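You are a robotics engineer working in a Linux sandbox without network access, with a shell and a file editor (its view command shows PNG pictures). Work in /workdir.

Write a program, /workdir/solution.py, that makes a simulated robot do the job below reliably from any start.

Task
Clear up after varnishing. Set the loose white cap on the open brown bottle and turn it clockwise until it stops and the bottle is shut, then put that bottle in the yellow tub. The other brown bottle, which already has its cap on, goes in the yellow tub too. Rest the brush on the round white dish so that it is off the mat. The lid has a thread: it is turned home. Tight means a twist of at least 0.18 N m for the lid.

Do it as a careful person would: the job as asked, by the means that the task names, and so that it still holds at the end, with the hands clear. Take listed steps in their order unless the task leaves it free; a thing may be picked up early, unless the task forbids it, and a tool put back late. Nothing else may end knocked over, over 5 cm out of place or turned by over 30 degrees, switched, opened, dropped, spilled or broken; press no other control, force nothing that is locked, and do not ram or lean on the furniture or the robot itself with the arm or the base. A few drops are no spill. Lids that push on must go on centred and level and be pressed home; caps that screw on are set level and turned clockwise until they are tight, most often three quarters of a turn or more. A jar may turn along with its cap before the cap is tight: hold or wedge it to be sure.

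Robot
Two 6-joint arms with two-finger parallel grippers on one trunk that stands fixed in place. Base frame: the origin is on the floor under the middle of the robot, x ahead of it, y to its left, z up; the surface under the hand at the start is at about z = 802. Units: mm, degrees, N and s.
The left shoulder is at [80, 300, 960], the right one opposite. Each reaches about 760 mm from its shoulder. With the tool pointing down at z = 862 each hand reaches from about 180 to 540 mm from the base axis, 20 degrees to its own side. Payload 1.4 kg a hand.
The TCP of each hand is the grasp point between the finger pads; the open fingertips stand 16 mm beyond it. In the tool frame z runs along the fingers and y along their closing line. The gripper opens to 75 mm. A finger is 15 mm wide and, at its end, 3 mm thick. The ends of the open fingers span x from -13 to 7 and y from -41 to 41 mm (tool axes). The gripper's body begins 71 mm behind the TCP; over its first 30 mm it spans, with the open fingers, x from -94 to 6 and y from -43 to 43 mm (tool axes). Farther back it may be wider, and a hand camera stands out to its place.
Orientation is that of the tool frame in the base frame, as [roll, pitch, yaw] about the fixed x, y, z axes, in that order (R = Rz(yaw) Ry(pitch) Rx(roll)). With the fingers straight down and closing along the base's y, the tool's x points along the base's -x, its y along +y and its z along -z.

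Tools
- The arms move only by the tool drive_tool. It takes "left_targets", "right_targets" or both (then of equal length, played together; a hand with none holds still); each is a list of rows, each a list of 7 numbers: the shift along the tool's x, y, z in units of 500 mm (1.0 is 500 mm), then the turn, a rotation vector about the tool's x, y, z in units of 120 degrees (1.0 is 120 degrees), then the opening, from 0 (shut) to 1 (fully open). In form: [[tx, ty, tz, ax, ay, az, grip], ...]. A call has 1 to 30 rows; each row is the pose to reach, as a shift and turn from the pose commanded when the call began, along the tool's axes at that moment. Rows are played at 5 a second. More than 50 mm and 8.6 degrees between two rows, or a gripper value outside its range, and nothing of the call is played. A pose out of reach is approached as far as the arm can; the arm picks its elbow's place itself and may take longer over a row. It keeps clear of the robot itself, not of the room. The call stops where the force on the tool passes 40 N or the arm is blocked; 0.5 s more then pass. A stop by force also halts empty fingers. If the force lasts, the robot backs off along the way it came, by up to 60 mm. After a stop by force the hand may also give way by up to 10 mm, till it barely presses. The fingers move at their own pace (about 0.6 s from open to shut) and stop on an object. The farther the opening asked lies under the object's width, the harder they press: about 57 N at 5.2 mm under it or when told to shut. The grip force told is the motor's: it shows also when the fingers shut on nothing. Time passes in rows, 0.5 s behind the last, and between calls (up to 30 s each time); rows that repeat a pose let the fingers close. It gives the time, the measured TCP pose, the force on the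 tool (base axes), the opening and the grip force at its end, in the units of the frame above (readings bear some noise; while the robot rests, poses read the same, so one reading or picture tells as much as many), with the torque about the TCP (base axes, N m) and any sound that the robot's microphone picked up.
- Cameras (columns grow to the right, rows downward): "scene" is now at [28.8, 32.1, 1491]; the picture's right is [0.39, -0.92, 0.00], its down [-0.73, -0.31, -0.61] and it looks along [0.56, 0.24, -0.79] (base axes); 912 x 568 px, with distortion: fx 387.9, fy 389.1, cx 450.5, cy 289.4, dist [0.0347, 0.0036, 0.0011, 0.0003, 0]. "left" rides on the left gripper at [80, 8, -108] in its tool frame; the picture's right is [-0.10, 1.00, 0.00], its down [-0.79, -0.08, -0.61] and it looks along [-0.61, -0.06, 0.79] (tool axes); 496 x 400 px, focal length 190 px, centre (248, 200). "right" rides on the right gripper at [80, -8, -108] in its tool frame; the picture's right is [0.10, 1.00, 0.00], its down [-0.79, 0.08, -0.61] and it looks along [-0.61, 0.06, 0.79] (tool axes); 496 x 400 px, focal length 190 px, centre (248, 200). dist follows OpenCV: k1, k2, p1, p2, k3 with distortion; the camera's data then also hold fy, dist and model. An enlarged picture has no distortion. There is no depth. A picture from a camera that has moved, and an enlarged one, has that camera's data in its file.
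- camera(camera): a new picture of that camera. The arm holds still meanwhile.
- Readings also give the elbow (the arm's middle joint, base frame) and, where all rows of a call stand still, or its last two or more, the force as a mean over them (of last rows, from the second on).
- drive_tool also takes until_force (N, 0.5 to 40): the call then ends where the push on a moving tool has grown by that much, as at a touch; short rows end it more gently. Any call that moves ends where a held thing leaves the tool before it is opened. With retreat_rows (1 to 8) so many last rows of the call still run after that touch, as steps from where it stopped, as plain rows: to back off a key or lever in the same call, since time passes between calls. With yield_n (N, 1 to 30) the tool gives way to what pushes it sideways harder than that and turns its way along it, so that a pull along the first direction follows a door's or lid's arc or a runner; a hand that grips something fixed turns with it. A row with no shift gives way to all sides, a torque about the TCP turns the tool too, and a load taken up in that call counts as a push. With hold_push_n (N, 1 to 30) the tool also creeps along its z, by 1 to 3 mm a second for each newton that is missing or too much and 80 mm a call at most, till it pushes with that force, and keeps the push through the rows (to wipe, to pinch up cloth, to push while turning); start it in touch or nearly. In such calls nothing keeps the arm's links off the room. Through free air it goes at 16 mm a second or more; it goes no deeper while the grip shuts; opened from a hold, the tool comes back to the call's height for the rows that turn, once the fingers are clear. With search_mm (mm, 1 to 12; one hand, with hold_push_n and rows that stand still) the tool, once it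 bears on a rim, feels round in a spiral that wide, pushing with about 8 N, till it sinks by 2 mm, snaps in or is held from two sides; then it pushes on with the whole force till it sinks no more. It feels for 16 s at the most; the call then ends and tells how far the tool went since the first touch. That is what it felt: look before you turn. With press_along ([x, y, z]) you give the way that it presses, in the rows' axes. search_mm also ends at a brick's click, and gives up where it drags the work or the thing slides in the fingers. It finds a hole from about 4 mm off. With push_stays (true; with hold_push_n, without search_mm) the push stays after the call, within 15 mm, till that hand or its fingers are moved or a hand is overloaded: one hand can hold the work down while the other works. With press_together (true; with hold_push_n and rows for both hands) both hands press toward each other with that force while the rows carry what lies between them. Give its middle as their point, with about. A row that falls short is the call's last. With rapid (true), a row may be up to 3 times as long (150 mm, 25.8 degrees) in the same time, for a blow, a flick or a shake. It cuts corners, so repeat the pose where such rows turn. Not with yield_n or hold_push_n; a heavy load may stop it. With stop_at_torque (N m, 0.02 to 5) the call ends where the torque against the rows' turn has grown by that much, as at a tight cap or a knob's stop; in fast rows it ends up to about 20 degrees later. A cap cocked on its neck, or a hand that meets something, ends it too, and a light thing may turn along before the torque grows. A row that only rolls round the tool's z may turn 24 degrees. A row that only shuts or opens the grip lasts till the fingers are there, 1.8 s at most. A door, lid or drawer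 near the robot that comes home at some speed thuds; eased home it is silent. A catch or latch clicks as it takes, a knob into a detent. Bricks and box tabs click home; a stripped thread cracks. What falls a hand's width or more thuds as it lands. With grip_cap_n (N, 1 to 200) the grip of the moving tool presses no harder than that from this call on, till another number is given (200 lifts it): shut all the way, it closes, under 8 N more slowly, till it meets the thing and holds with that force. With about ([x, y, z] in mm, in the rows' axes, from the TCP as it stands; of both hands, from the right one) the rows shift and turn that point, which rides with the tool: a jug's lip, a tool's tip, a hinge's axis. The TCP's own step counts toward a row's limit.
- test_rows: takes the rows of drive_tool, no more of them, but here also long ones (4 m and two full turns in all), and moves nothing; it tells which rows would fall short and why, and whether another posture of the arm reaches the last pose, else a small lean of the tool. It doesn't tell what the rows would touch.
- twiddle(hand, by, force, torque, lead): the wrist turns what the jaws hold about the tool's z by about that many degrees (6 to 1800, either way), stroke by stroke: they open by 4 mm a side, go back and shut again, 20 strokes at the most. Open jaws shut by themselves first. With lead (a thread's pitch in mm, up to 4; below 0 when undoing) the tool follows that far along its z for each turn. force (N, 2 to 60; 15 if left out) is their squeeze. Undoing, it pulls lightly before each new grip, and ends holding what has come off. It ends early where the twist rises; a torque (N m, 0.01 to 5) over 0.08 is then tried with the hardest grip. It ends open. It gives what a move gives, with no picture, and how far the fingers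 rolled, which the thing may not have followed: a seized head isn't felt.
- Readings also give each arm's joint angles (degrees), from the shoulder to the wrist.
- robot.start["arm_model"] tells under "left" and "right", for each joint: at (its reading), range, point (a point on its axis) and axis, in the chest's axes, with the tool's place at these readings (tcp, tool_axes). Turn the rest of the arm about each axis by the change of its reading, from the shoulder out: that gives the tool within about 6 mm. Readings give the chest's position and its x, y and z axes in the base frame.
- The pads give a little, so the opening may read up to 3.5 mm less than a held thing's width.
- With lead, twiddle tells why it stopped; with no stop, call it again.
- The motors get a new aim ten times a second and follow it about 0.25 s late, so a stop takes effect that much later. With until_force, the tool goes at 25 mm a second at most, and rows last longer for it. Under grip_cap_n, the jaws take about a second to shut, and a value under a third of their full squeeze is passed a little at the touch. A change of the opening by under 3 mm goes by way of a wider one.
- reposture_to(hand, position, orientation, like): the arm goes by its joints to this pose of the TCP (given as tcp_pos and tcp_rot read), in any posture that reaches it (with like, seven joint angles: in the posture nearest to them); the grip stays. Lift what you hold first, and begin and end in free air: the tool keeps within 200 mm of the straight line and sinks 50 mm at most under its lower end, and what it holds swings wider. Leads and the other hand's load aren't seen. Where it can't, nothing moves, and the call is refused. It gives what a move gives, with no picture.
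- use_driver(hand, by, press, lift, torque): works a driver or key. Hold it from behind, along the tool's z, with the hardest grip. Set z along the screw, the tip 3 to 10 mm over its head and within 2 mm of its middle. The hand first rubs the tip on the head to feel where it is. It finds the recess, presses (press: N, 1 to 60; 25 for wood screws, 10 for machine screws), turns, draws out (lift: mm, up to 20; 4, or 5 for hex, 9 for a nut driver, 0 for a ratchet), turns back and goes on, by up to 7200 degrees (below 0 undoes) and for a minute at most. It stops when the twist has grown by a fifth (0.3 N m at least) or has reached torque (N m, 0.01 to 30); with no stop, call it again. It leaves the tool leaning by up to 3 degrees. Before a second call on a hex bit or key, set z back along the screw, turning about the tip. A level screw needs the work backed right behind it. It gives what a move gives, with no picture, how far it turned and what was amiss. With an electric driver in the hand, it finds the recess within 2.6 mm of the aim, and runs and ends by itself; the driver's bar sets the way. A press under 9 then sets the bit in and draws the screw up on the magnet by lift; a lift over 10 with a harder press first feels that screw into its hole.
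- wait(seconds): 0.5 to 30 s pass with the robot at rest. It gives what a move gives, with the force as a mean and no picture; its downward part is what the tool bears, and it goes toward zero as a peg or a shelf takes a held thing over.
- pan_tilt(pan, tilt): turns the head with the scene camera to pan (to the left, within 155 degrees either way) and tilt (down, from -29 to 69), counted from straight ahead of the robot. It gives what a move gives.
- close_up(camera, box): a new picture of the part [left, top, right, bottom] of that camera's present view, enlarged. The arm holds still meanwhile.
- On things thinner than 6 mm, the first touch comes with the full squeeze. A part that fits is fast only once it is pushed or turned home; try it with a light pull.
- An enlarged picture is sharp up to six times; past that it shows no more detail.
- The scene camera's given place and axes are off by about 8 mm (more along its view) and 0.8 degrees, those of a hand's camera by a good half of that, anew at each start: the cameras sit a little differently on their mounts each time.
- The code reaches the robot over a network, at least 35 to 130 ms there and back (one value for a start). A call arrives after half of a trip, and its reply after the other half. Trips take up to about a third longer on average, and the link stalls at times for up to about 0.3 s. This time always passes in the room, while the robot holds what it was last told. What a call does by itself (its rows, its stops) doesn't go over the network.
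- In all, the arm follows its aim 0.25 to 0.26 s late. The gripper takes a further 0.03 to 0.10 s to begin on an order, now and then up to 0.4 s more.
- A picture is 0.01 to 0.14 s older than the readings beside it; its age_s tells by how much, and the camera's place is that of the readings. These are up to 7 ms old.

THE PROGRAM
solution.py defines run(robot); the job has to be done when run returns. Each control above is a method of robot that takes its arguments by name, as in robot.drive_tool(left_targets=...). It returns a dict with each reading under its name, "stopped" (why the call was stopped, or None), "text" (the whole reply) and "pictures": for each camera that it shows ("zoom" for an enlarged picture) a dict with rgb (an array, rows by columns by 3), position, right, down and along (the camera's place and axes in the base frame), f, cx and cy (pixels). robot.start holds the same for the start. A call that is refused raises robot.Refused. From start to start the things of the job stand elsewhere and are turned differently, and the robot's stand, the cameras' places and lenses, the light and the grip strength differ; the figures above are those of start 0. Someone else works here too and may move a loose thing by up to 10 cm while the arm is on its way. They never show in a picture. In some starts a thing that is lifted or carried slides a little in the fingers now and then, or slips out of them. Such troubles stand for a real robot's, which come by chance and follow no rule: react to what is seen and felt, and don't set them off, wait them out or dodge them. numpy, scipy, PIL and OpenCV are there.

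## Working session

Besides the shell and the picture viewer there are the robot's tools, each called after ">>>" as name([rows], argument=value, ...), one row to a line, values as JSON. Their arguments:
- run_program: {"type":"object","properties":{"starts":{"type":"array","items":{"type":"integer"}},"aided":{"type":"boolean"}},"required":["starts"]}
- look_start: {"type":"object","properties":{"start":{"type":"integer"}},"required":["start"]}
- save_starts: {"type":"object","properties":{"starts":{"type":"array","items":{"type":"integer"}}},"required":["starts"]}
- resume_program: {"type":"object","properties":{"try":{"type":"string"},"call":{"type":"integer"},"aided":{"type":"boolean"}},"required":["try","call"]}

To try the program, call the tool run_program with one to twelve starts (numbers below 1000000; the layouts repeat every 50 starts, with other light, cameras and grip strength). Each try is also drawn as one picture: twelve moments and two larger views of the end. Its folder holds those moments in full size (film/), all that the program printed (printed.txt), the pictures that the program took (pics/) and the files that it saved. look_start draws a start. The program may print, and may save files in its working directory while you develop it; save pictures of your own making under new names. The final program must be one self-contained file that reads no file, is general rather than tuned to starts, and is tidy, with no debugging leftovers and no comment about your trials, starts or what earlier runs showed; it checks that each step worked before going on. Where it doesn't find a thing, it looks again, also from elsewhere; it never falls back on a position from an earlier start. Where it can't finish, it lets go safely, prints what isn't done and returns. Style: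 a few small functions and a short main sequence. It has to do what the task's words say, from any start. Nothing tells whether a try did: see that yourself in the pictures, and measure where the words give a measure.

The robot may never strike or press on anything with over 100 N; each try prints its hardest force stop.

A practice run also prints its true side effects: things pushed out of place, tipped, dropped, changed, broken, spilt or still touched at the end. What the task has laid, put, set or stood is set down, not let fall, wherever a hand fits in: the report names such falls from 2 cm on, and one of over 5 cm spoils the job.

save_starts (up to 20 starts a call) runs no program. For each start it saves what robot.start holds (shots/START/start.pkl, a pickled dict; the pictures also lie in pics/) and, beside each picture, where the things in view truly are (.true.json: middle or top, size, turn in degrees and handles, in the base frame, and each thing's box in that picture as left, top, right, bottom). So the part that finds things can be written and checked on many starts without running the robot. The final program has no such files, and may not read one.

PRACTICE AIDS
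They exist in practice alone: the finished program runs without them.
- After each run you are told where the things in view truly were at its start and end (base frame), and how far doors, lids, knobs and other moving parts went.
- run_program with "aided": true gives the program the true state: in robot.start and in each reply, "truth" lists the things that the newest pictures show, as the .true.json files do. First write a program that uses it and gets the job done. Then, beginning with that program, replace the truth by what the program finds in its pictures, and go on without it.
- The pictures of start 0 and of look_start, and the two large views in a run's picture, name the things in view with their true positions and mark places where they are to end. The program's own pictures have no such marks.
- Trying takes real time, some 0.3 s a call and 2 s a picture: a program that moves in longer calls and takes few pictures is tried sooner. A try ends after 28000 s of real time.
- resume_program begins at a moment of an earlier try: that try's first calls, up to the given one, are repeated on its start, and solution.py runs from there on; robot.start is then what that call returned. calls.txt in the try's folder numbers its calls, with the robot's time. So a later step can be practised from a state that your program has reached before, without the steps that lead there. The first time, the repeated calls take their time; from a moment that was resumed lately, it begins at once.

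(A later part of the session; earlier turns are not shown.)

>>> run_program(starts=[15,14,39,16,18,19,21,22,23,25,27,28], aided=true)

```text
start 15: the program ran to its end; ended at 423 s after 284 calls; force stops 0; side effects: none; picture: runs/024_start15/film.png
truly, at the start (base frame, mm): varnish bottle middle [452.0, -131.0, 839.0], turned 38.0 degrees; yellow parts tub middle [754.0, -10.0, 829.0], turned -68.0 degrees; varnish bottle middle [517.0, 30.0, 835.0], turned -90.0 degrees; glue brush middle [448.0, 222.0, 808.0], turned 2.0 degrees; glue dish middle [610.0, 262.0, 816.0], turned -133.0 degrees; long spacer block middle [520.0, -486.0, 825.0], turned -90.0 degrees; lid middle [637.0, -210.0, 807.0], turned -90.0 degrees; lid middle [517.0, 30.0, 867.0], turned -90.0 degrees; taped riser block middle [552.0, 612.0, 881.0], turned -90.0 degrees
truly, at the end (base frame, mm): varnish bottle middle [717.0, -57.0, 843.0], turned 65.0 degrees; yellow parts tub middle [731.0, -21.0, 829.0], turned -80.0 degrees; varnish bottle middle [707.0, 10.0, 839.0], turned -79.0 degrees; glue brush middle [602.0, 262.0, 836.0], turned 0.0 degrees; glue dish middle [610.0, 262.0, 816.0], turned -133.0 degrees; long spacer block middle [520.0, -486.0, 825.0], turned -90.0 degrees; taped riser block middle [552.0, 612.0, 881.0], turned -90.0 degrees; short stop block middle [535.0, 688.0, 980.0], turned -110.0 degrees

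start 14: the program ran to its end; ended at 431 s after 280 calls; force stops 0; side effects: none; picture: runs/024_start14/film.png
truly, at the start (base frame, mm): varnish bottle middle [471.0, -218.0, 839.0], turned 118.0 degrees; yellow parts tub middle [725.0, -19.0, 829.0], turned -91.0 degrees; varnish bottle middle [460.0, 0.0, 835.0], turned -90.0 degrees; glue brush middle [389.0, 169.0, 808.0], turned 171.0 degrees; glue dish middle [573.0, 347.0, 816.0], turned 164.0 degrees; lid middle [460.0, 0.0, 867.0], turned -90.0 degrees; long spacer block middle [620.0, -336.0, 825.0], turned -90.0 degrees; lid middle [580.0, -240.0, 807.0], turned -90.0 degrees
truly, at the end (base frame, mm): varnish bottle middle [702.0, -53.0, 843.0], turned 169.0 degrees; yellow parts tub middle [725.0, -19.0, 829.0], turned -91.0 degrees; varnish bottle middle [709.0, 14.0, 839.0], turned -119.0 degrees; glue brush middle [583.0, 345.0, 836.0], turned -166.0 degrees; glue dish middle [573.0, 347.0, 816.0], turned 164.0 degrees; long spacer block middle [620.0, -336.0, 825.0], turned -90.0 degrees

start 39: the program ran to its end; ended at 456 s after 305 calls; force stops 0; side effects: none; picture: runs/024_start39/film.png
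truly, at the start (base frame, mm): varnish bottle middle [587.0, -280.0, 839.0], turned -90.0 degrees; yellow parts tub middle [799.0, -123.0, 829.0], turned -24.0 degrees; varnish bottle middle [527.0, -120.0, 835.0], turned -90.0 degrees; glue brush middle [434.0, 32.0, 808.0], turned 158.0 degrees; glue dish middle [616.0, 236.0, 816.0], turned -127.0 degrees; lid middle [527.0, -120.0, 867.0], turned -90.0 degrees; lid middle [647.0, -360.0, 807.0], turned -90.0 degrees; taped riser block middle [552.0, 462.0, 881.0], turned -90.0 degrees; short stop block middle [535.0, 538.0, 980.0], turned -110.0 degrees; long spacer block middle [520.0, -636.0, 825.0], turned -90.0 degrees
truly, at the end (base frame, mm): varnish bottle middle [755.0, -93.0, 843.0], turned -25.0 degrees; yellow parts tub middle [779.0, -121.0, 829.0], turned -26.0 degrees; varnish bottle middle [780.0, -149.0, 839.0], turned -57.0 degrees; glue brush middle [617.0, 237.0, 836.0], turned -179.0 degrees; glue dish middle [616.0, 236.0, 816.0], turned -127.0 degrees; short stop block middle [535.0, 538.0, 980.0], turned -110.0 degrees; taped riser block middle [552.0, 462.0, 881.0], turned -90.0 degrees

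start 16: the program ran to its end; ended at 388 s after 237 calls; force stops 0; side effects: none; picture: runs/024_start16/film.png
truly, at the start (base frame, mm): varnish bottle middle [426.0, -7.0, 839.0], turned -126.0 degrees; yellow parts tub middle [588.0, 95.0, 829.0], turned -86.0 degrees; varnish bottle middle [410.0, 213.0, 835.0], turned -90.0 degrees; glue brush middle [414.0, 466.0, 808.0], turned 53.0 degrees; glue dish middle [559.0, 375.0, 816.0], turned -138.0 degrees; lid middle [410.0, 213.0, 867.0], turned -90.0 degrees; long spacer block middle [570.0, -486.0, 825.0], turned -90.0 degrees; lid middle [530.0, -27.0, 807.0], turned -90.0 degrees; taped riser block middle [602.0, 612.0, 881.0], turned -90.0 degrees; short stop block middle [585.0, 688.0, 980.0], turned -110.0 degrees
truly, at the end (base frame, mm): varnish bottle middle [572.0, 58.0, 843.0], turned -88.0 degrees; yellow parts tub middle [588.0, 95.0, 829.0], turned -86.0 degrees; varnish bottle middle [591.0, 131.0, 839.0], turned -159.0 degrees; glue brush middle [541.0, 365.0, 835.0], turned 26.0 degrees; glue dish middle [559.0, 375.0, 816.0], turned -138.0 degrees; long spacer block middle [570.0, -486.0, 825.0], turned -90.0 degrees

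start 18: the program ran to its end; ended at 388 s after 247 calls; force stops 0; side effects: none; picture: runs/024_start18/film.png
truly, at the start (base frame, mm): varnish bottle middle [411.0, 24.0, 839.0], turned -1.0 degrees; yellow parts tub middle [613.0, 61.0, 829.0], turned 70.0 degrees; varnish bottle middle [410.0, 146.0, 835.0], turned -90.0 degrees; glue brush middle [401.0, 258.0, 808.0], turned -6.0 degrees; glue dish middle [517.0, 349.0, 816.0], turned -16.0 degrees; lid middle [410.0, 146.0, 867.0], turned -90.0 degrees; lid middle [530.0, -94.0, 807.0], turned -90.0 degrees; long spacer block middle [570.0, -486.0, 825.0], turned -90.0 degrees; taped riser block middle [602.0, 612.0, 881.0], turned -90.0 degrees; short stop block middle [585.0, 688.0, 980.0], turned -110.0 degrees
truly, at the end (base frame, mm): varnish bottle middle [582.0, 31.0, 843.0], turned 7.0 degrees; yellow parts tub middle [613.0, 61.0, 829.0], turned 70.0 degrees; varnish bottle middle [600.0, 99.0, 839.0], turned -35.0 degrees; glue brush middle [502.0, 346.0, 835.0], turned 14.0 degrees; glue dish middle [517.0, 349.0, 816.0], turned -16.0 degrees; long spacer block middle [570.0, -486.0, 825.0], turned -90.0 degrees

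start 19: the program ran to its end; ended at 416 s after 260 calls; force stops 0; side effects: none; picture: runs/024_start19/film.png
truly, at the start (base frame, mm): varnish bottle middle [457.0, -78.0, 839.0], turned 8.0 degrees; yellow parts tub middle [730.0, 20.0, 829.0], turned 125.0 degrees; varnish bottle middle [467.0, 80.0, 835.0], turned -90.0 degrees; glue brush middle [410.0, 225.0, 808.0], turned -162.0 degrees; glue dish middle [678.0, 275.0, 816.0], turned 89.0 degrees; long spacer block middle [520.0, -436.0, 825.0], turned -90.0 degrees; lid middle [467.0, 80.0, 867.0], turned -90.0 degrees; lid middle [587.0, -160.0, 807.0], turned -90.0 degrees; taped riser block middle [552.0, 662.0, 881.0], turned -90.0 degrees
truly, at the end (base frame, mm): varnish bottle middle [729.0, -15.0, 843.0], turned 20.0 degrees; yellow parts tub middle [730.0, 20.0, 829.0], turned 125.0 degrees; varnish bottle middle [713.0, 57.0, 839.0], turned -129.0 degrees; glue brush middle [677.0, 276.0, 836.0], turned -180.0 degrees; glue dish middle [678.0, 275.0, 816.0], turned 89.0 degrees; long spacer block middle [520.0, -436.0, 825.0], turned -90.0 degrees

start 21: the program ran to its end; ended at 438 s after 274 calls; force stops 0; side effects: none; picture: runs/024_start21/film.png
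truly, at the start (base frame, mm): varnish bottle middle [415.0, -252.0, 839.0], turned -71.0 degrees; yellow parts tub middle [608.0, 13.0, 829.0], turned 39.0 degrees; varnish bottle middle [372.0, 30.0, 835.0], turned -90.0 degrees; glue brush middle [374.0, 195.0, 808.0], turned 81.0 degrees; glue dish middle [585.0, 291.0, 816.0], turned -74.0 degrees; lid middle [492.0, -210.0, 807.0], turned -90.0 degrees; lid middle [372.0, 30.0, 867.0], turned -90.0 degrees; taped riser block middle [652.0, 612.0, 881.0], turned -90.0 degrees
truly, at the end (base frame, mm): varnish bottle middle [585.0, -22.0, 843.0], turned -51.0 degrees; yellow parts tub middle [608.0, 13.0, 829.0], turned 39.0 degrees; varnish bottle middle [616.0, 49.0, 839.0], turned -23.0 degrees; glue brush middle [601.0, 289.0, 835.0], turned -179.0 degrees; glue dish middle [585.0, 291.0, 816.0], turned -74.0 degrees; lid middle [585.0, -22.0, 879.0], turned 48.0 degrees

start 22: the program ran to its end; ended at 442 s after 265 calls; force stops 0; side effects: none; picture: runs/024_start22/film.png
truly, at the start (base frame, mm): varnish bottle middle [405.0, -76.0, 839.0], turned 68.0 degrees; yellow parts tub middle [673.0, -86.0, 829.0], turned -123.0 degrees; varnish bottle middle [410.0, -11.0, 835.0], turned -90.0 degrees; glue brush middle [374.0, 165.0, 808.0], turned -121.0 degrees; glue dish middle [568.0, 227.0, 816.0], turned 8.0 degrees; lid middle [530.0, -251.0, 807.0], turned -90.0 degrees; long spacer block middle [570.0, -486.0, 825.0], turned -90.0 degrees; lid middle [410.0, -11.0, 867.0], turned -90.0 degrees; taped riser block middle [602.0, 612.0, 881.0], turned -90.0 degrees; short stop block middle [585.0, 688.0, 980.0], turned -110.0 degrees
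truly, at the end (base frame, mm): varnish bottle middle [663.0, -124.0, 843.0], turned 62.0 degrees; yellow parts tub middle [673.0, -86.0, 829.0], turned -123.0 degrees; varnish bottle middle [675.0, -48.0, 839.0], turned -94.0 degrees; glue brush middle [559.0, 230.0, 835.0], turned -13.0 degrees; glue dish middle [568.0, 227.0, 816.0], turned 8.0 degrees; long spacer block middle [570.0, -486.0, 825.0], turned -90.0 degrees

start 23: the program ran to its end; ended at 511 s after 311 calls; force stops 0; side effects: none; picture: runs/024_start23/film.png
truly, at the start (base frame, mm): varnish bottle middle [347.0, -121.0, 839.0], turned -7.0 degrees; yellow parts tub middle [644.0, -135.0, 829.0], turned 110.0 degrees; varnish bottle middle [417.0, -20.0, 835.0], turned -90.0 degrees; glue brush middle [356.0, 142.0, 808.0], turned 94.0 degrees; glue dish middle [612.0, 231.0, 816.0], turned -90.0 degrees; lid middle [537.0, -260.0, 807.0], turned -90.0 degrees; lid middle [417.0, -20.0, 867.0], turned -90.0 degrees; long spacer block middle [620.0, -536.0, 825.0], turned -90.0 degrees; taped riser block middle [652.0, 562.0, 881.0], turned -90.0 degrees; short stop block middle [635.0, 638.0, 980.0], turned -110.0 degrees
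truly, at the end (base frame, mm): varnish bottle middle [632.0, -173.0, 843.0], turned 26.0 degrees; yellow parts tub middle [644.0, -135.0, 829.0], turned 110.0 degrees; varnish bottle middle [642.0, -99.0, 839.0], turned -159.0 degrees; glue brush middle [621.0, 232.0, 836.0], turned 180.0 degrees; glue dish middle [612.0, 231.0, 816.0], turned -90.0 degrees; lid middle [632.0, -173.0, 879.0], turned 95.0 degrees
Trouble: the left arm did not get there: stopped in row 10 (left hand): the held thing left the tool; the commanded pose is now the measured one

start 25: the program ran to its end; ended at 393 s after 248 calls; force stops 0; side effects: none; picture: runs/024_start25/film.png
truly, at the start (base frame, mm): varnish bottle middle [427.0, -125.0, 839.0], turned -57.0 degrees; yellow parts tub middle [736.0, -61.0, 829.0], turned 102.0 degrees; varnish bottle middle [468.0, -20.0, 835.0], turned -90.0 degrees; glue brush middle [508.0, 100.0, 808.0], turned -90.0 degrees; glue dish middle [521.0, 302.0, 816.0], turned -79.0 degrees; lid middle [588.0, -260.0, 807.0], turned -90.0 degrees; long spacer block middle [520.0, -536.0, 825.0], turned -90.0 degrees; lid middle [468.0, -20.0, 867.0], turned -90.0 degrees; taped riser block middle [552.0, 562.0, 881.0], turned -90.0 degrees
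truly, at the end (base frame, mm): varnish bottle middle [721.0, -96.0, 843.0], turned -61.0 degrees; yellow parts tub middle [736.0, -61.0, 829.0], turned 102.0 degrees; varnish bottle middle [710.0, -31.0, 839.0], turned -78.0 degrees; glue brush middle [511.0, 300.0, 835.0], turned 17.0 degrees; glue dish middle [521.0, 302.0, 816.0], turned -79.0 degrees; short stop block middle [535.0, 638.0, 980.0], turned -110.0 degrees; long spacer block middle [520.0, -536.0, 825.0], turned -90.0 degrees; taped riser block middle [552.0, 562.0, 881.0], turned -90.0 degrees

start 27: the program ran to its end; ended at 430 s after 272 calls; force stops 0; side effects: none; picture: runs/024_start27/film.png
truly, at the start (base frame, mm): varnish bottle middle [337.0, -92.0, 839.0], turned -131.0 degrees; yellow parts tub middle [597.0, -12.0, 829.0], turned 132.0 degrees; varnish bottle middle [410.0, 74.0, 835.0], turned -90.0 degrees; glue brush middle [349.0, 285.0, 808.0], turned 111.0 degrees; glue dish middle [578.0, 242.0, 816.0], turned 171.0 degrees; lid middle [530.0, -166.0, 807.0], turned -90.0 degrees; lid middle [410.0, 74.0, 867.0], turned -90.0 degrees; long spacer block middle [570.0, -486.0, 825.0], turned -90.0 degrees; taped riser block middle [602.0, 612.0, 881.0], turned -90.0 degrees; short stop block middle [585.0, 688.0, 980.0], turned -110.0 degrees
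truly, at the end (base frame, mm): varnish bottle middle [601.0, -51.0, 843.0], turned -103.0 degrees; yellow parts tub middle [597.0, -12.0, 829.0], turned 132.0 degrees; varnish bottle middle [584.0, 21.0, 839.0], turned -108.0 degrees; glue brush middle [592.0, 241.0, 835.0], turned 180.0 degrees; glue dish middle [578.0, 242.0, 816.0], turned 171.0 degrees; long spacer block middle [570.0, -486.0, 825.0], turned -90.0 degrees

start 28: the program ran to its end; ended at 397 s after 262 calls; force stops 0; side effects: none; picture: runs/024_start28/film.png
truly, at the start (base frame, mm): varnish bottle middle [421.0, -222.0, 839.0], turned 3.0 degrees; yellow parts tub middle [650.0, -90.0, 829.0], turned 136.0 degrees; varnish bottle middle [410.0, -58.0, 835.0], turned -90.0 degrees; glue brush middle [467.0, 114.0, 808.0], turned -137.0 degrees; glue dish middle [636.0, 123.0, 816.0], turned -38.0 degrees; lid middle [530.0, -298.0, 807.0], turned -90.0 degrees; lid middle [410.0, -58.0, 867.0], turned -90.0 degrees; long spacer block middle [570.0, -536.0, 825.0], turned -90.0 degrees; taped riser block middle [602.0, 562.0, 881.0], turned -90.0 degrees
truly, at the end (base frame, mm): varnish bottle middle [628.0, -60.0, 843.0], turned 50.0 degrees; yellow parts tub middle [650.0, -90.0, 829.0], turned 136.0 degrees; varnish bottle middle [660.0, -126.0, 839.0], turned -148.0 degrees; glue brush middle [639.0, 123.0, 836.0], turned 163.0 degrees; glue dish middle [636.0, 123.0, 816.0], turned -38.0 degrees; long spacer block middle [570.0, -536.0, 825.0], turned -90.0 degrees
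```

```bash
cd /workdir; for s in 15 14 39 16 18 19 21 22 23 25 27 28; do echo "== $s"; grep -E "^[0-9]+:|slid|hook|RESYNC|Trouble|pull|no finger|Not done|unseen \[\(" runs/024_start$s/dbg.txt | cut -c1-200; done
```

```text
== 15
   slid 0.33
   hook (0, 0) [ 2.76 -1.68 -3.99]
16:0.08 32:0.08 48:0.09 64:0.08 80:0.09 96:0.13 111:0.09    take [ 1.07 -0.07 -3.19  0.37 -0.12  0.  ]
16:0.08 32:0.11 48:0.11 64:0.17 77:0.38 81:0.43 85:0.38 89:0.41    take [ 2.64 -1.53  0.72 -1.11 -0.17  0.  ]
   pull 30 gap 0
== 14
   no fingertips
   slid 0.43
   hook (0, 0) [ 5.16 -0.94 -3.27]
16:0.09 32:0.08 48:0.07 64:0.07 80:0.09 96:0.11 112:0.02    take [-1.92 -1.31 -0.64  0.19  0.22 -0.  ]
16:0.08 32:0.02 48:0.08 64:0.04 80:0.07 96:0.30 101:0.38 105:0.37 109:0.39 113:0.62    take [ 2.89 -1.84 -0.64 -0.19  0.93  0.  ]
== 39
   no fingertips
   slid 0.23
   hook (0, 0) [ 1.83 -1.8  -4.15]
16:0.06 32:0.05 48:0.10 64:0.10 80:0.09 96:0.09 112:0.03    take [-2.36  0.89 -3.98  1.22  1.08  0.  ]
16:0.10 32:0.10 48:0.07 64:0.20 75:0.34 79:0.40 83:0.46 87:0.50    take None
   pull 30 gap 0
   RESYNC False clock: 323.3
== 16
   slid 0.18
   hook (0, 0) [ 2.62 -1.94 -3.74]
16:0.08 32:0.07 48:0.09 64:0.09 80:0.11 96:0.09 112:0.07    take [ 2.12 -0.65 -2.64 -0.54 -0.29  0.  ]
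16:0.06 32:0.04 48:0.11 64:0.20 75:0.37 79:0.41 83:0.42 87:0.65    take [ 1.84 -2.83 -0.02 -1.15  0.49  0.  ]
== 18
   slid 0.69
   hook (0, 0) [ 2.37 -1.14 -3.91]
16:0.11 32:0.05 48:0.07 64:0.03 80:0.07 96:0.08 112:0.06    take [ 0.37  0.83 -3.64  0.88  0.05  0.  ]
16:0.10 32:0.09 48:0.04 64:0.09 80:0.22 90:0.26 97:0.41 101:0.40 105:0.58    take [ 2.05 -3.    3.87 -0.12  1.77 -0.  ]
== 19
   slid 0.33
   hook (0, 0) [ 3.29 -1.95 -3.7 ]
16:0.09 32:0.06 48:0.08 64:0.05 80:0.08 96:0.10 112:0.08    take [-1.83  0.46 -3.48  1.72  0.35  0.  ]
16:0.05 32:0.06 48:0.07 64:0.12 80:0.30 84:0.36 88:0.34 92:0.39 96:0.60    take [ 0.05 -0.41  3.47  0.85  2.14 -0.  ]
== 21
   slid 0.65
   hook (0, 0) [ 1.06  0.06 -5.23]
16:0.06 32:0.04 48:0.01 64:0.08 80:0.07 96:0.05 112:0.07    take [ 0.01 -0.03 -1.1   0.11 -0.26  0.  ]
16:0.06 32:0.06 48:0.10 64:0.09 80:0.12 96:0.17 108:0.31 112:0.37 116:0.40 120:0.39    take [ 1.53 -2.82  0.71 -0.25  1.43  0.  ]
== 22
   slid 0.28
   hook (0, 0) [ 4.27 -0.8  -4.  ]
16:0.06 32:0.10 48:0.07 64:0.05 80:0.11 96:0.09 112:0.10    take [-0.17  0.63 -2.14  0.45  0.22 -0.  ]
16:0.06 32:0.08 48:0.06 64:0.06 80:0.20 91:0.31 95:0.38 99:0.44 103:0.47    take [ 1.74 -2.03  0.24 -0.22  2.04 -0.  ]
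== 23
   slid 0.33
   hook (0, 0) [13.09 -5.64  1.07]
   slid 0.39
   hook (0, 0) [10.7  -6.79  0.08]
   slid 0.23
   hook (2.5, 0) [ 3.41 -2.8  -3.67]
16:0.10 32:0.10 48:0.03 64:0.08 80:0.09 96:0.09 112:0.11    take [ 0.02 -0.03 -1.86 -0.12 -0.09  0.  ]
16:0.10 32:0.10 48:0.08 64:0.16 77:0.37 81:0.40 85:0.42 89:0.56    take [ 2.32 -2.12 -1.2  -0.66  1.73 -0.  ]
Trouble: the left arm did not get there: stopped in row 10 (left hand): the held thing left the tool; the commanded pose is now the measured one
== 25
   no fingertips
   slid 0.45
   hook (0, 0) [ 3.08 -0.83 -4.18]
16:0.11 32:0.08 48:0.10 64:0.13 79:0.01 95:0.10 111:0.12    take [ 0.33 -0.31 -2.76  0.16  0.13  0.  ]
16:0.01 32:0.08 48:0.09 64:0.03 80:0.27 87:0.29 92:0.37 96:0.40 100:0.46 104:0.46    take [ 3.24 -0.92  0.11 -0.68  0.37  0.  ]
== 27
   no fingertips
   slid 0.39
   hook (0, 0) [10.7  -4.74  0.27]
   slid 0.39
   hook (0, 0) [13.12 -6.41  0.26]
   slid 0.44
   hook (2.5, 0) [ 4.66 -1.69 -4.34]
16:0.09 32:0.11 48:0.06 64:0.04 80:0.11 96:0.07 112:0.06    take [-0.97  0.99 -3.86  1.61  0.57 -0.  ]
16:0.07 32:0.08 48:0.07 64:0.27 71:0.27 77:0.36 81:0.37 85:0.47 89:0.70    take [-0.28 -1.56 -0.86 -0.68  1.92 -0.  ]
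== 28
   slid 0.55
   hook (0, 0) [ 1.7  -0.1  -5.61]
16:0.07 32:0.06 48:0.09 64:0.07 80:0.05 96:0.07 112:0.09    take [ 0.84  0.43 -2.66 -0.14 -0.02  0.  ]
16:0.13 31:0.09 47:0.09 63:0.07 79:0.26 86:0.35 90:0.37 94:0.38 98:0.52    take [ 2.36 -2.26 -0.42 -0.55  1.9   0.  ]
```

```bash
cd /workdir && ls runs/024_start23; cat runs/024_start23/printed.txt | tail; python3 scan.py runs/024_start*; cat dev.py | head -120
```

```text
both.pkl
calls.txt
dbg.txt
film
film.png
hanging.pkl
log.pkl
over.pkl
pics
printed.txt
solution.py
stock0.pkl
stock1.pkl
stock2.pkl
stock3.pkl
stock4.pkl
Trouble: the left arm did not get there: stopped in row 10 (left hand): the held thing left the tool; the commanded pose is now the measured one
runs/024_start14
  74->75 t124.5 cap SLID in right [ 1.  -3.4 11. ] -> [ 5.5 -4.9  8.2] tilt 1->1 moved 115 
  90->91 t152.3 open SLID in right [28.1 -6.  37. ] -> [24.7 -4.5 40.3] tilt 2->2 moved 3 
  91->92 t157.5 open SLID in right [24.7 -4.5 40.3] -> [25.3  0.3 40.2] tilt 2->2 moved 4 
  97->98 t167.4 open SLID in right [25.4  0.1 41.4] -> [27.3 -3.3 40.8] tilt 7->2 moved 81 
  97->98 t167.4 cap SLID in right [ 1.4  0.2 11.6] -> [ 3.4 -3.1 11.2] tilt 7->2 moved 77 
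  98->99 t170.9 open SLID in right [27.3 -3.3 40.8] -> [29.2 -4.  38.7] tilt 2->2 moved 75 
  98->99 t170.9 cap SLID in right [ 3.4 -3.1 11.2] -> [ 5.1 -3.2  8. ] tilt 2->2 moved 76 
  108->109 t192.6 open SLID in left [-14.4  -0.6  12.6] -> [-16.    4.3  11.4] tilt 2->1 moved 3 
  114->115 t200.9 drive_tool cap moved 4 [361.0, -167.0, 967.0]->[361.0, -166.0, 963.0] yaw -20.0->-20.0 tilt 1; right hand was 26 off, now right 14 off at [ 362. -161.  977.] 
  168->169 t295.3 open SLID in right [35.5 -2.5 19.6] -> [33.1 -7.7 20.3] tilt 1->1 moved 369 
  168->169 t295.3 cap SLID in right [ 2.5 -2.9  5.1] -> [ 0.7 -8.7  4.6] tilt 1->1 moved 367 
  176->177 t299.9 open SLID in right [33.8 -8.6 19.8] -> [ 33.  -11.5  20.9] tilt 1->1 moved 49 
  176->177 t299.9 cap SLID in right [ 0.9 -8.9  5.2] -> [  0.6 -12.4   5.2] tilt 1->1 moved 49 
  205->206 t344.6 shut SLID in left [30.9 -5.2 27.3] -> [26.3 -8.6 29.4] tilt 2->2 moved 251 
  209->210 t346.6 shut SLID in left [26.3 -8.6 29.4] -> [27.8 -4.8 30.2] tilt 2->2 moved 42 
  212->213 t349.0 shut SLID in left [27.8 -4.8 30.2] -> [25.  -6.6 30.1] tilt 2->2 moved 33 
  250->251 t398.3 brush SLID in left [ 43.7  -4.6 -27.3] -> [ 42.6 -15.7 -28.6] tilt 1->0 moved 264 
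runs/024_start15
  74->75 t124.2 open SLID in right [42.7  6.2 30.3] -> [43.3  5.  24.6] tilt 0->5 moved 4 
  76->77 t131.3 open SLID in right [42.6  5.6 27.1] -> [35.   3.6 32.8] tilt 3->1 moved 4 
  86->87 t156.1 open SLID in right [39.1  0.5 30.1] -> [35.5  3.4 31.6] tilt 0->0 moved 117 
  86->87 t156.1 cap SLID in right [11.7  0.7  3.8] -> [8.7 3.2 4.6] tilt 0->0 moved 118 
  157->158 t278.3 open SLID in right [35.9  3.  10.7] -> [37.6  5.2 11.1] tilt 0->1 moved 32 
  157->158 t278.3 drive_tool tub moved 24 [753.0, -11.0, 829.0]->[731.0, -21.0, 829.0] yaw -69.0->-79.0 tilt 0; right hand was 81 off, now right 79 off at [717. -70. 889.] 
  157->158 t278.3 cap SLID in right [ 1.8  3.  -0.8] -> [ 3.6  5.2 -0.7] tilt 0->1 moved 32 
  158->159 t280.9 open SLID in right [37.6  5.2 11.1] -> [35.8  2.1 10.8] tilt 1->0 moved 10 
  158->159 t280.9 cap SLID in right [ 3.6  5.2 -0.7] -> [ 1.7  2.1 -0.8] tilt 1->0 moved 10 
  164->165 t286.9 open SLID in right [36.6  2.6 10.8] -> [37.4  6.5 12. ] tilt 1->1 moved 6 
  164->165 t286.9 cap SLID in right [ 2.5  2.6 -0.8] -> [3.4 6.4 0.2] tilt 1->1 moved 6 
  174->175 t293.6 open SLID in right [35.9  6.2 11.4] -> [36.2  3.  11. ] tilt 1->1 moved 12 
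  174->175 t293.6 cap SLID in right [ 1.8  6.2 -0.4] -> [ 2.2  3.  -0.8] tilt 1->1 moved 12 
  204->205 t333.7 shut SLID in left [36.  -0.8 13.6] -> [37.5 -2.8 15.6] tilt 1->2 moved 88 
  205->206 t336.5 shut SLID in left [37.5 -2.8 15.6] -> [33.7 -5.2 18.6] tilt 2->1 moved 194 
  257->258 t397.7 brush SLID in left [23.1 -1.5 -0.5] -> [20.4 -3.7  0.2] tilt 1->0 moved 155 
runs/024_start16
  61->62 t108.4 cap SLID in right [12.4 -6.5  4.4] -> [10.8 -4.1  4.8] tilt 0->1 moved 104 
  72->73 t119.7 cap SLID in right [ 8.5 -3.3  5. ] -> [ 9.  -5.7  2.9] tilt 20->20 moved 6 
  73->74 t125.7 open SLID in right [46.1 -4.9 20.4] -> [37.7 -4.5 32.9] tilt 3->0 moved 4 
  83->84 t151.0 open SLID in right [34.8 -2.6 36.1] -> [32.8 -4.  31.2] tilt 0->1 moved 226 
  83->84 t151.0 cap SLID in right [ 7.9 -3.   9.2] -> [ 6.  -3.2  4.2] tilt 0->1 moved 226 
  94->95 t172.7 open SLID in left [-19.5  -8.5  13.8] -> [-20.6  -3.3  12.6] tilt 0->1 moved 3 
  142->143 t262.2 open SLID in right [36.  -5.1 20.9] -> [39.5 -8.8 23.6] tilt 1->1 moved 341 
  142->143 t262.2 cap SLID in right [ 5.3 -4.1  2.2] -> [ 8.9 -8.   4.7] tilt 1->1 moved 341 
  174->175 t309.3 shut SLID in left [ 28.7 -11.3  26. ] -> [ 18.  -11.3  31.7] tilt 2->2 moved 205 
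  180->181 t313.5 shut SLID in left [ 18.3 -10.6  31.8] -> [18.9 -8.  30.8] tilt 2->2 moved 49 
  208->209 t357.5 drive_tool brush moved 169 [411.0, 465.0, 903.0]->[545.0, 362.0, 904.0] yaw 50.0->26.0 tilt 1; left hand was 67 off, now left 71 off at [477. 344. 915.] 
runs/024_start18
  63->64 t111.3 cap SLID in right [-4.1 -2.  17. ] -> [  8.  -14.9  10.7] tilt 1->1 moved 157 
  74->75 t122.5 cap SLID in right [  6.4 -13.2  12.5] -> [  8.3 -14.9  11.3] tilt 20->20 moved 6 
  79->80 t143.0 open SLID in right [ 16.8 -10.   48.9] -> [13.8  2.7 49.8] tilt 1->1 moved 5 
  79->80 t143.0 cap SLID in right [-2.3 -8.8 16.1] -> [-5.1  2.7 16.9] tilt 1->2 moved 4 
  81->82 t147.5 open SLID in right [16.3  3.5 51.1] -> [18.8  5.4 50.3] tilt 2->1 moved 30 
  81->82 t147.5 cap SLID in right [-2.8  3.4 18.2] -> [-1.   6.  17.8] tilt 2->1 moved 30 
  85->86 t153.0 open SLID in right [19.2  6.3 49.9] -> [15.3  2.8 49.9] tilt 1->0 moved 242 
  85->86 t153.0 cap SLID in right [-1.1  6.1 16.5] -> [-4.5  2.4 17.5] tilt 1->0 moved 242 
  92->93 t169.2 open SLID in right [15.2  3.1 50.6] -> [14.6  0.8 48.7] tilt 0->3 moved 15 
  92->93 t169.2 cap SLID in right [-4.2  2.9 16.8] -> [-4.6  0.2 15.9] tilt 0->3 moved 16 
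  148->149 t269.3 open SLID in right [23.6  2.5 37.5] -> [25.1 -6.5 36.2] tilt 1->1 moved 308 
  148->149 t269.3 cap SLID in right [-4.2  2.2 14.7] -> [-2.2 -6.4 12.7] tilt 1->1 moved 307 
  156->157 t273.9 cap SLID in right [-1.8 -5.6 14.2] -> [-2.8 -6.8 11.7] tilt 2->1 moved 38 
  185->186 t317.7 shut SLID in left [29.8 14.  28.4] -> [18.4  7.6 33.5] tilt 0->0 moved 197 
  223->224 t364.6 brush SLID in left [12.9  1.8  8.2] -> [13.3 -3.8  5.7] tilt 1->1 moved 132 
runs/024_start19
  58->59 t109.0 cap SLID in right [7.2 6.3 9. ] -> [ 5.2  3.1 11.1] tilt 1->1 moved 149 
  70->71 t126.3 open SLID in right [38.4  2.1 32.8] -> [29.1  2.7 40.5] tilt 1->1 moved 4 
  80->81 t150.4 open SLID in right [35.   4.1 37.3] -> [31.  5. 40.] tilt 0->1 moved 162 
  80->81 t150.4 cap SLID in right [11.   4.   6.5] -> [6.9 4.8 9.3] tilt 0->1 moved 162 
  144->145 t268.6 open SLID in right [40.5  5.  13.5] -> [37.8  5.8 14.5] tilt 2->2 moved 416 
  144->145 t268.6 cap SLID in right [6.1 4.7 3. ] -> [3.2 4.2 4.5] tilt 2->2 moved 417 
  178->179 t318.1 shut SLID in left [34.8 -0.9  8.9] -> [33.3 -3.5  8.1] tilt 3->2 moved 247 
  235->236 t381.8 brush SLID in left [ 3.6 -0.9 10. ] -> [4.2 2.8 9.9] tilt 0->1 moved 3 
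  244->245 t394.0 brush SLID in left [ 3.7  3.3 11.1] -> [ 4.9  0.6 11. ] tilt 1->1 moved 13 
runs/024_start21
  63->64 t116.2 cap SLID in right [-8.  11.  13.2] -> [-11.3  -0.2  13.8] tilt 0->0 moved 86 
  72->73 t123.9 cap SLID in right [-11.2  -0.6  13. ] -> [-9.6 -0.5 19.9] tilt 0->19 moved 9 
  79->80 t137.5 cap SLID in right [-8.  -2.  18.3] -> [-10.6  -1.3  12.8] tilt 20->1 moved 5 
  82->83 t146.9 open SLID in right [-4.4 -1.9 50. ] -> [ 0.1 13.1 49.7] tilt 1->1 moved 7 
  82->83 t146.9 cap SLID in right [-11.4  -1.   11.7] -> [-7.3 13.3 11.4] tilt 1->1 moved 6 
  89->90 t163.0 open SLID in right [12.8 17.8 47.6] -> [-0.4  7.  51.2] tilt 2->1 moved 46 
  89->90 t163.0 cap SLID in right [ 6.1 17.1 10.2] -> [-6.8  7.1 12.8] tilt 2->1 moved 47 
  150->151 t282.5 open SLID in right [24.8  7.9 38.3] -> [24.3 11.3 35.9] tilt 1->1 moved 278 
  150->151 t282.5 cap SLID in right [-2.9  7.7 15.3] -> [-3.5 11.  13.1] tilt 1->1 moved 278 
  158->159 t289.0 cap SLID in right [-3.  13.7 12.7] -> [-2.6 10.4 12.6] tilt 1->1 moved 12 
  185->186 t333.7 shut SLID in left [37.9  6.4 12.8] -> [31.  12.3 18. ] tilt 4->4 moved 245 
  240->241 t400.4 brush SLID in left [ 54.3  -2.3 -35.8] -> [ 53.6   5.4 -36.5] tilt 1->1 moved 107 
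  241->242 t404.0 brush SLID in left [ 53.6   5.4 -36.5] -> [ 47.6  10.7 -31.4] tilt 1->1 moved 142 
runs/024_start22
  59->60 t116.0 cap SLID in right [-1.9 10.9 12.3] -> [ 1.8 -3.1 12.1] tilt 1->1 moved 209 
  71->72 t134.7 open SLID in right [27.  -3.2 44.2] -> [15.3 -3.2 47.3] tilt 1->1 moved 4 
  74->75 t144.7 open SLID in right [14.9 -3.7 46.3] -> [13.2  1.4 47.2] tilt 1->1 moved 4 
  74->75 t144.7 cap SLID in right [ 1.  -3.2  9.9] -> [ 0.7  1.7 11.3] tilt 1->1 moved 3 
  81->82 t159.4 open SLID in right [18.3  6.1 46.6] -> [11.9  4.2 48.2] tilt 2->1 moved 144 
  81->82 t159.4 cap SLID in right [ 4.9  6.2 10. ] -> [-1.3  4.  12.5] tilt 2->1 moved 144 
  142->143 t277.5 open SLID in right [27.6  3.  32.5] -> [27.4  9.5 31.7] tilt 1->1 moved 301 
  142->143 t277.5 cap SLID in right [-0.5  2.6 10. ] -> [-0.7  9.4  9. ] tilt 1->1 moved 301 
  145->146 t279.7 open SLID in right [27.4  9.5 31.7] -> [28.7 12.6 31.8] tilt 1->2 moved 37 
  145->146 t279.7 cap SLID in right [-0.7  9.4  9. ] -> [ 0.2 13.2  9.5] tilt 1->2 moved 37 
  148->149 t282.4 open SLID in right [29.4 12.6 32.4] -> [26.9 12.6 31. ] tilt 2->1 moved 39 
  148->149 t282.4 cap SLID in right [ 1.8 12.4  9.3] -> [-1.1 12.4  8.3] tilt 2->1 moved 39 
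  180->181 t329.9 shut SLID in right [33.3  4.8 24.3] -> [31.3 15.1 22.8] tilt 1->1 moved 267 
  195->196 t343.3 shut SLID in right [31.1 14.1 22.7] -> [30.6 11.3 24.9] tilt 1->1 moved 13 
  214->215 t375.3 drive_tool brush moved 77 [374.0, 165.0, 808.0]->[339.0, 96.0, 808.0] yaw -121.0->-120.0 tilt 0; left hand was 120 off, now left 142 off at [408. 215. 841.] 
  242->243 t412.6 brush SLID in left [23.8 -3.5  3.7] -> [23.6 -0.8  2.7] tilt 1->1 moved 117 
  243->244 t416.4 brush SLID in left [23.6 -0.8  2.7] -> [23.   3.5  2.4] tilt 1->1 moved 140 
  251->252 t421.3 brush SLID in left [22.3  3.4  1.8] -> [22.5  6.9  2.7] tilt 2->2 moved 5 
runs/024_start23
  58->59 t114.0 cap SLID in right [ 8.3 -2.1  9. ] -> [7.8 1.3 9.2] tilt 1->1 moved 231 
  69->70 t126.5 open SLID in right [27.1  2.1 45.1] -> [31.4  0.2 41.4] tilt 0->7 moved 5 
  70->71 t132.3 open SLID in right [31.4  0.2 41.4] -> [24.5  2.1 47.7] tilt 7->13 moved 5 
  72->73 t138.2 open SLID in right [26.   4.8 45.6] -> [28.2 -0.6 58.9] tilt 16->0 moved 12 
  78->79 t147.3 open SLID in right [29.2  1.1 45.1] -> [32.3  0.3 40.2] tilt 0->6 moved 4 
  79->80 t153.2 open SLID in right [32.3  0.3 40.2] -> [26.4  1.2 47.3] tilt 6->11 moved 4 
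  81->82 t158.6 open SLID in right [26.8  4.8 45.8] -> [10.7 -7.8 66.7] tilt 12->0 moved 12 
  87->88 t167.5 open SLID in right [30.9  1.3 41.8] -> [34.8 -0.2 37.5] tilt 0->5 moved 3 
  89->90 t175.8 open SLID in right [26.2  1.3 44. ] -> [20.3  1.3 46.7] tilt 6->0 moved 3 
  248->249 t425.8 drive_tool brush moved 7 [354.0, 141.0, 808.0]->[351.0, 147.0, 808.0] yaw 95.0->95.0 tilt 0; left hand was 19 off, now left 105 off at [354. 156. 913.] stopped in row 10 (left hand): the held thing left the tool; the commanded pose is now the measured one
  281->282 t470.6 brush SLID in left [-5.9  5.4 19.5] -> [-6.7 -0.1 20. ] tilt 0->0 moved 5 
  283->284 t478.8 brush SLID in left [-5.6  0.6 21.2] -> [-7.8 -9.2 20.2] tilt 0->0 moved 284 
runs/024_start25
  60->61 t108.3 cap SLID in right [-4.9  3.2 16. ] -> [-3.8  5.9 15.8] tilt 0->1 moved 96 
  61->62 t113.3 cap SLID in right [-3.8  5.9 15.8] -> [  2.3 -10.6  13.2] tilt 1->0 moved 206 
  74->75 t130.9 open SLID in right [ 33.9 -13.1  39.8] -> [ 21.3 -11.7  45.8] tilt 1->1 moved 5 
  84->85 t155.0 open SLID in right [20.   9.4 47.7] -> [15.   1.8 48.2] tilt 1->0 moved 96 
  84->85 t155.0 cap SLID in right [-0.1  8.9 14.3] -> [-4.6  1.6 15.7] tilt 1->0 moved 96 
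  155->156 t275.3 open SLID in right [30.5  1.2 28.7] -> [30.4  4.5 29.3] tilt 1->1 moved 49 
  155->156 t275.3 cap SLID in right [-2.4  1.  14.2] -> [-2.4  4.3 14.5] tilt 1->1 moved 49 
  224->225 t365.1 brush SLID in left [21.9 10.8 -1. ] -> [10.7  8.3  7.6] tilt 1->0 moved 99 
  225->226 t368.8 brush SLID in left [10.7  8.3  7.6] -> [ 6.8 -4.8 10. ] tilt 0->0 moved 93 
runs/024_start27
  60->61 t109.1 cap SLID in right [ 9.9 -2.5  8.4] -> [10.2  2.6  9.3] tilt 0->1 moved 203 
  72->73 t121.1 open SLID in right [29.4  2.8 44.1] -> [33.7  1.1 40.7] tilt 1->7 moved 4 
  73->74 t126.9 open SLID in right [33.7  1.1 40.7] -> [27.2  3.1 47.6] tilt 7->11 moved 4 
  75->76 t132.2 open SLID in right [28.5  5.5 45.8] -> [30.5  1.9 59.7] tilt 13->0 moved 9 
  75->76 t132.2 cap SLID in right [7.6 3.2 9.1] -> [10.3  2.3  9.6] tilt 3->0 moved 16 
  81->82 t140.7 open SLID in right [31.4  1.4 44. ] -> [33.7  0.8 40.5] tilt 0->6 moved 5 
  84->85 t151.8 open SLID in right [29.9  6.2 44.2] -> [31.1  1.6 60.1] tilt 15->0 moved 11 
  89->90 t159.5 open SLID in right [31.7  1.7 42.1] -> [34.9  1.  39.4] tilt 1->6 moved 5 
  246->247 t400.9 brush SLID in left [ 49.9  -3.7 -33.3] -> [ 51.   -6.4 -33.1] tilt 1->1 moved 51 
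runs/024_start28
  61->62 t109.5 cap SLID in right [ 4.6 -4.  11.5] -> [ 8.1 -5.6 10.3] tilt 1->0 moved 130 
  88->89 t154.9 open SLID in right [18.1  0.7 47.2] -> [17.5 -3.  46.7] tilt 1->1 moved 43 
  88->89 t154.9 cap SLID in right [ 3.4  0.6 11. ] -> [ 4.6 -3.1 11. ] tilt 1->1 moved 44 
  155->156 t271.7 open SLID in right [31.8 -3.2 27.2] -> [31.8 -7.6 28.4] tilt 1->1 moved 304 
  155->156 t271.7 cap SLID in right [ 4.2 -2.2  4.1] -> [ 4.1 -6.6  5.3] tilt 1->1 moved 304 
  164->165 t277.9 open SLID in right [32.2 -3.8 28.2] -> [31.4 -6.9 28.5] tilt 1->1 moved 11 
  164->165 t277.9 cap SLID in right [ 4.8 -3.7  4.9] -> [ 4.  -6.9  5.1] tilt 1->1 moved 11 
  189->190 t313.8 shut SLID in right [33.9 -6.5 21.4] -> [30.2 -4.4 25. ] tilt 1->1 moved 255 
  238->239 t373.7 brush SLID in left [-0.1 -7.8 16.6] -> [-8.6 -9.2 22. ] tilt 0->1 moved 172 
  249->250 t378.9 brush SLID in left [-9.  -9.3 22.2] -> [-8.4 -6.2 22.2] tilt 1->1 moved 4 
runs/024_start39
  75->76 t128.8 open SLID in right [41.2  7.9 29.5] -> [30.2  7.4 39. ] tilt 1->1 moved 4 
  85->86 t156.1 open SLID in right [41.4  5.9 29.3] -> [35.4  6.3 37.9] tilt 0->0 moved 230 
  85->86 t156.1 cap SLID in right [13.4  6.8  2.1] -> [8.6 6.6 9.5] tilt 0->0 moved 232 
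  145->146 t252.8 drive_tool cap moved 5 [369.0, -213.0, 952.0]->[365.0, -215.0, 949.0] yaw 77.0->77.0 tilt 2; right hand was 26 off, now right 23 off at [ 366. -218.  972.] 
  148->149 t255.0 drive_tool cap moved 5 [365.0, -215.0, 949.0]->[370.0, -213.0, 948.0] yaw 77.0->78.0 tilt 2; right hand was 23 off, now right 12 off at [ 370. -218.  959.] 
  168->169 t288.4 open SLID in right [41.   7.5 16.5] -> [36.  15.1 19.3] tilt 3->3 moved 409 
  168->169 t288.4 cap SLID in right [6.3 6.2 6.7] -> [ 1.6 13.8  8.9] tilt 3->3 moved 408 
  172->173 t290.7 open SLID in right [36.  15.1 19.3] -> [37.2 12.  18.3] tilt 3->3 moved 39 
  176->177 t293.1 open SLID in right [37.2 12.  18.3] -> [36.4 14.7 18.8] tilt 3->3 moved 40 
  176->177 t293.1 cap SLID in right [ 2.5 11.4  8.6] -> [ 1.6 14.   9. ] tilt 3->3 moved 40 
  177->178 t296.1 drive_tool tub moved 20 [799.0, -123.0, 829.0]->[779.0, -121.0, 829.0] yaw -24.0->-26.0 tilt 0; right hand was 80 off, now right 81 off at [ 732. -142.  891.] 
  232->233 t367.8 shut SLID in right [36.2  7.8  7.4] -> [31.9 14.2 14.7] tilt 1->3 moved 251 
  236->237 t369.6 shut SLID in right [29.7 13.9 14.8] -> [33.6 13.4 15.8] tilt 3->2 moved 22 
  279->280 t427.0 brush SLID in left [ 5.5 -2.  12.8] -> [ 7.3  4.5 10.4] tilt 1->0 moved 273 
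import numpy as np, cv2, pickle, json, time
from scipy.spatial.transform import Rotation as Rot
def Rx(a): return Rot.from_euler('x',a,degrees=True).as_matrix()
def Ry(a): return Rot.from_euler('y',a,degrees=True).as_matrix()
def Rz(a): return Rot.from_euler('z',a,degrees=True).as_matrix()
DOWN=np.diag([-1.,1,-1])
SG={'left':-1,'right':1}
UP,FORE,BEND,WR=264.0,252.2,13.75,73.9
OFF=np.array([44.,0,166.4])
def fk(side,q):
    s=SG[side]; q1,q2,q4,q5,q6,q7=q
    A=Rz(s*q1); z=np.array([0,0,1.])
    W=np.array([60,-300*s,960.])+A@(np.array([20,0,0])+UP*Ry(q2)@z+FORE*Ry(q2+q4-BEND)@z+WR*Ry(q2+q4+q5)@z)
    R=A@Ry(q2+q4+q5-180)@Rx(-s*(q6-90))@Rz(-s*q7)@DOWN
    return W+R@OFF,R
def ik(side,p,R):
    s=SG[side]; W=p-R@OFF-[60,-300*s,960.]
    a=np.degrees(np.arctan2(W[1],W[0]))
    b,c,d=Rot.from_matrix(Rz(-a)@R@DOWN).as_euler('YXZ',degrees=True)
    r=np.hypot(W[0],W[1])-20+WR*np.sin(np.radians(b)); h=W[2]+WR*np.cos(np.radians(b))
    D=np.hypot(r,h)
    e=np.arccos(np.clip((D*D-UP**2-FORE**2)/(2*UP*FORE),-1,1))
    q2=np.degrees(np.arctan2(r,h)-np.arctan2(FORE*np.sin(e),UP+FORE*np.cos(e)))
    q4=np.degrees(e)+BEND
    return np.array([s*a,q2,q4,b+180-q2-q4,90-s*c,-s*d]),D
def tool(az,tilt=0): return Rz(az)@Ry(-tilt)@DOWN
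def Q(r,side): return np.delete(np.array(r[side+'_joint angles']),2)
def pose(r,side): return np.array(r[side+'_tcp_pos']),Rot.from_euler('xyz',r[side+'_tcp_rot'],degrees=True).as_matrix()
def names(tr):
    T={}
    for th in tr:
        n=th['name']
        if n=='varnish bottle': n='open' if th['size'][2]>70 else 'shut'
        if n=='lid': n='cap' if 'cap' not in T and th['centre'][2]<830 else 'lid2'
        T[{'yellow parts tub':'tub','glue brush':'brush','glue dish':'dish'}.get(n,n)]=th
    return T
def proj(p,X):
    X=np.atleast_2d(X)-p['position']
    x=X@p['right']/(X@p['along']); y=X@p['down']/(X@p['along'])
    if 'dist' in p:
        k1,k2,p1,p2,k3=p['dist']; r2=x*x+y*y; g=1+k1*r2+k2*r2**2+k3*r2**3
        x,y=x*g+2*p1*x*y+p2*(r2+2*x*x), y*g+p1*(r2+2*y*y)+2*p2*x*y
    return np.c_[p['cx']+p['f']*x,p['cy']+p.get('fy',p['f'])*y]
def loadpic(path):
    p=json.load(open(path+'.json'))
    for k in ('position','right','down','along'): p[k]=np.array(p[k])
    p['rgb']=cv2.cvtColor(cv2.imread(path+'.png'),cv2.COLOR_BGR2RGB)
    return p
class Log:
    def __init__(s,robot):
        s.r=robot; s.start=robot.start; s.Refused=robot.Refused; s.n=0; s.f=open('log.pkl','wb'); s.last=robot.start; s.tag=None; s.cell=None
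        s.put('start',{},robot.start)
    def put(s,name,kw,r):
        r=dict(r); r['pictures']={k:{a:b for a,b in v.items() if a!='rgb'} for k,v in r.get('pictures',{}).items()}
        pickle.dump((s.n,name,kw,r,s.tag),s.f); s.f.flush()
    def __getattr__(s,name):
        def f(**kw):
            if s.cell: c=s.cell; s.tag=dict(things=dict(c.things),arms={a.name:(a.frame(),a.load) for a in c.arms},mean=c.belief.mean.copy(),slots=dict(c.belief.slots),cpu=time.process_time())
            s.n+=1; r=getattr(s.r,name)(**kw); s.put(name,kw,r)
            if 'left_tcp_pos' in r: s.last=r
            return r
        return f
def readlog(d):
    out=[]; f=open(d+'/log.pkl','rb')
    while True:
        try: out.append(pickle.load(f))
        except EOFError: return out
class Arm:
    def __init__(s,robot,side):
        s.robot,s.side=robot,side; s.cmd=pose(robot.start,side); s.grip=1.0
    def read(s): return pose(s.robot.last,s.side)
    def to(s,p,R=None,grip=None,step=40,hold=0,**kw):
        p0,R0=s.cmd; R=R0 if R is None else R; p=np.array(p,float)
        if grip is not None: s.grip=grip
        w=Rot.from_matrix(R0.T@R).as_rotvec(degrees=True); d=R0.T@(p-p0)
        n=int(max(1,np.ceil(np.linalg.norm(d)/step),np.ceil(np.linalg.norm(w)/8)))
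        rows=[[*(d*k/n/500),*(w*k/n/120),s.grip] for k in range(1,n+1)]
        rows=[[float(x) for x in r] for r in rows+[rows[-1]]*hold]
        r=s.robot.drive_tool(**{s.side+'_targets':rows},**kw)
        s.cmd=(p,R); return r
LIM=np.array([[-148,173],[-88,118],[2,175],[-88,88],[2,178],[-118,118]])
def okq(side,p,R,m=4,Dmax=505):
    q,D=ik(side,np.array(p,float),R)
    return D<Dmax and np.all(q>LIM[:,0]+m) and np.all(q<LIM[:,1]-m)
def nomcam(side,p,R):
    s=-SG[side]
    al=np.array([-0.61,-0.06*s,0.79]); ri=np.array([-0.10*s,1,0]); al/=np.linalg.norm(al); ri-=al*(al@ri); ri/=np.linalg.norm(ri)
    return dict(position=p+R@[80,8*s,-108],right=R@ri,down=R@np.cross(al,ri),along=R@al,f=189.6,cx=248,cy=200)
def jto(a,q1,grip=None,**kw):
    p0,R0=a.cmd; q0,_=ik(a.side,p0,R0)
    if grip is not None: a.grip=grip
    n=1
    while True:
        P=[fk(a.side,q0+(q1-q0)*k/n) for k in range(n+1)]
        if all(np.linalg.norm(A[0]-B[0])<42 and Rot.from_matrix(A[1].T@B[1]).magnitude()<np.radians(8) for A,B in zip(P,P[1:])): break
        n+=1
    P=P[1:]
    while P:
        p0,R0=a.cmd
        rows=[[*map(float,R0.T@(p-p0)/500),*map(float,Rot.from_matrix(R0.T@R).as_rotvec(degrees=True)/120),a.grip] for p,R in P[:20]]
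        r=a.robot.drive_tool(**{a.side+'_targets':rows},**kw); a.cmd=P[:20][-1]; P=P[20:]
    return r
def picmap(d):
    import glob
    fs=[f[:-4] for f in sorted(glob.glob(d+'/pics/*.png'),key=lambda f:int(f.split('/')[-1].split('_')[0])) if not f.split('/')[-1].startswith('000_')]
    ns=[n for n,name,kw,r,tag in readlog(d) if r['pictures'] and n>0]
    return dict(zip(ns,fs))
```

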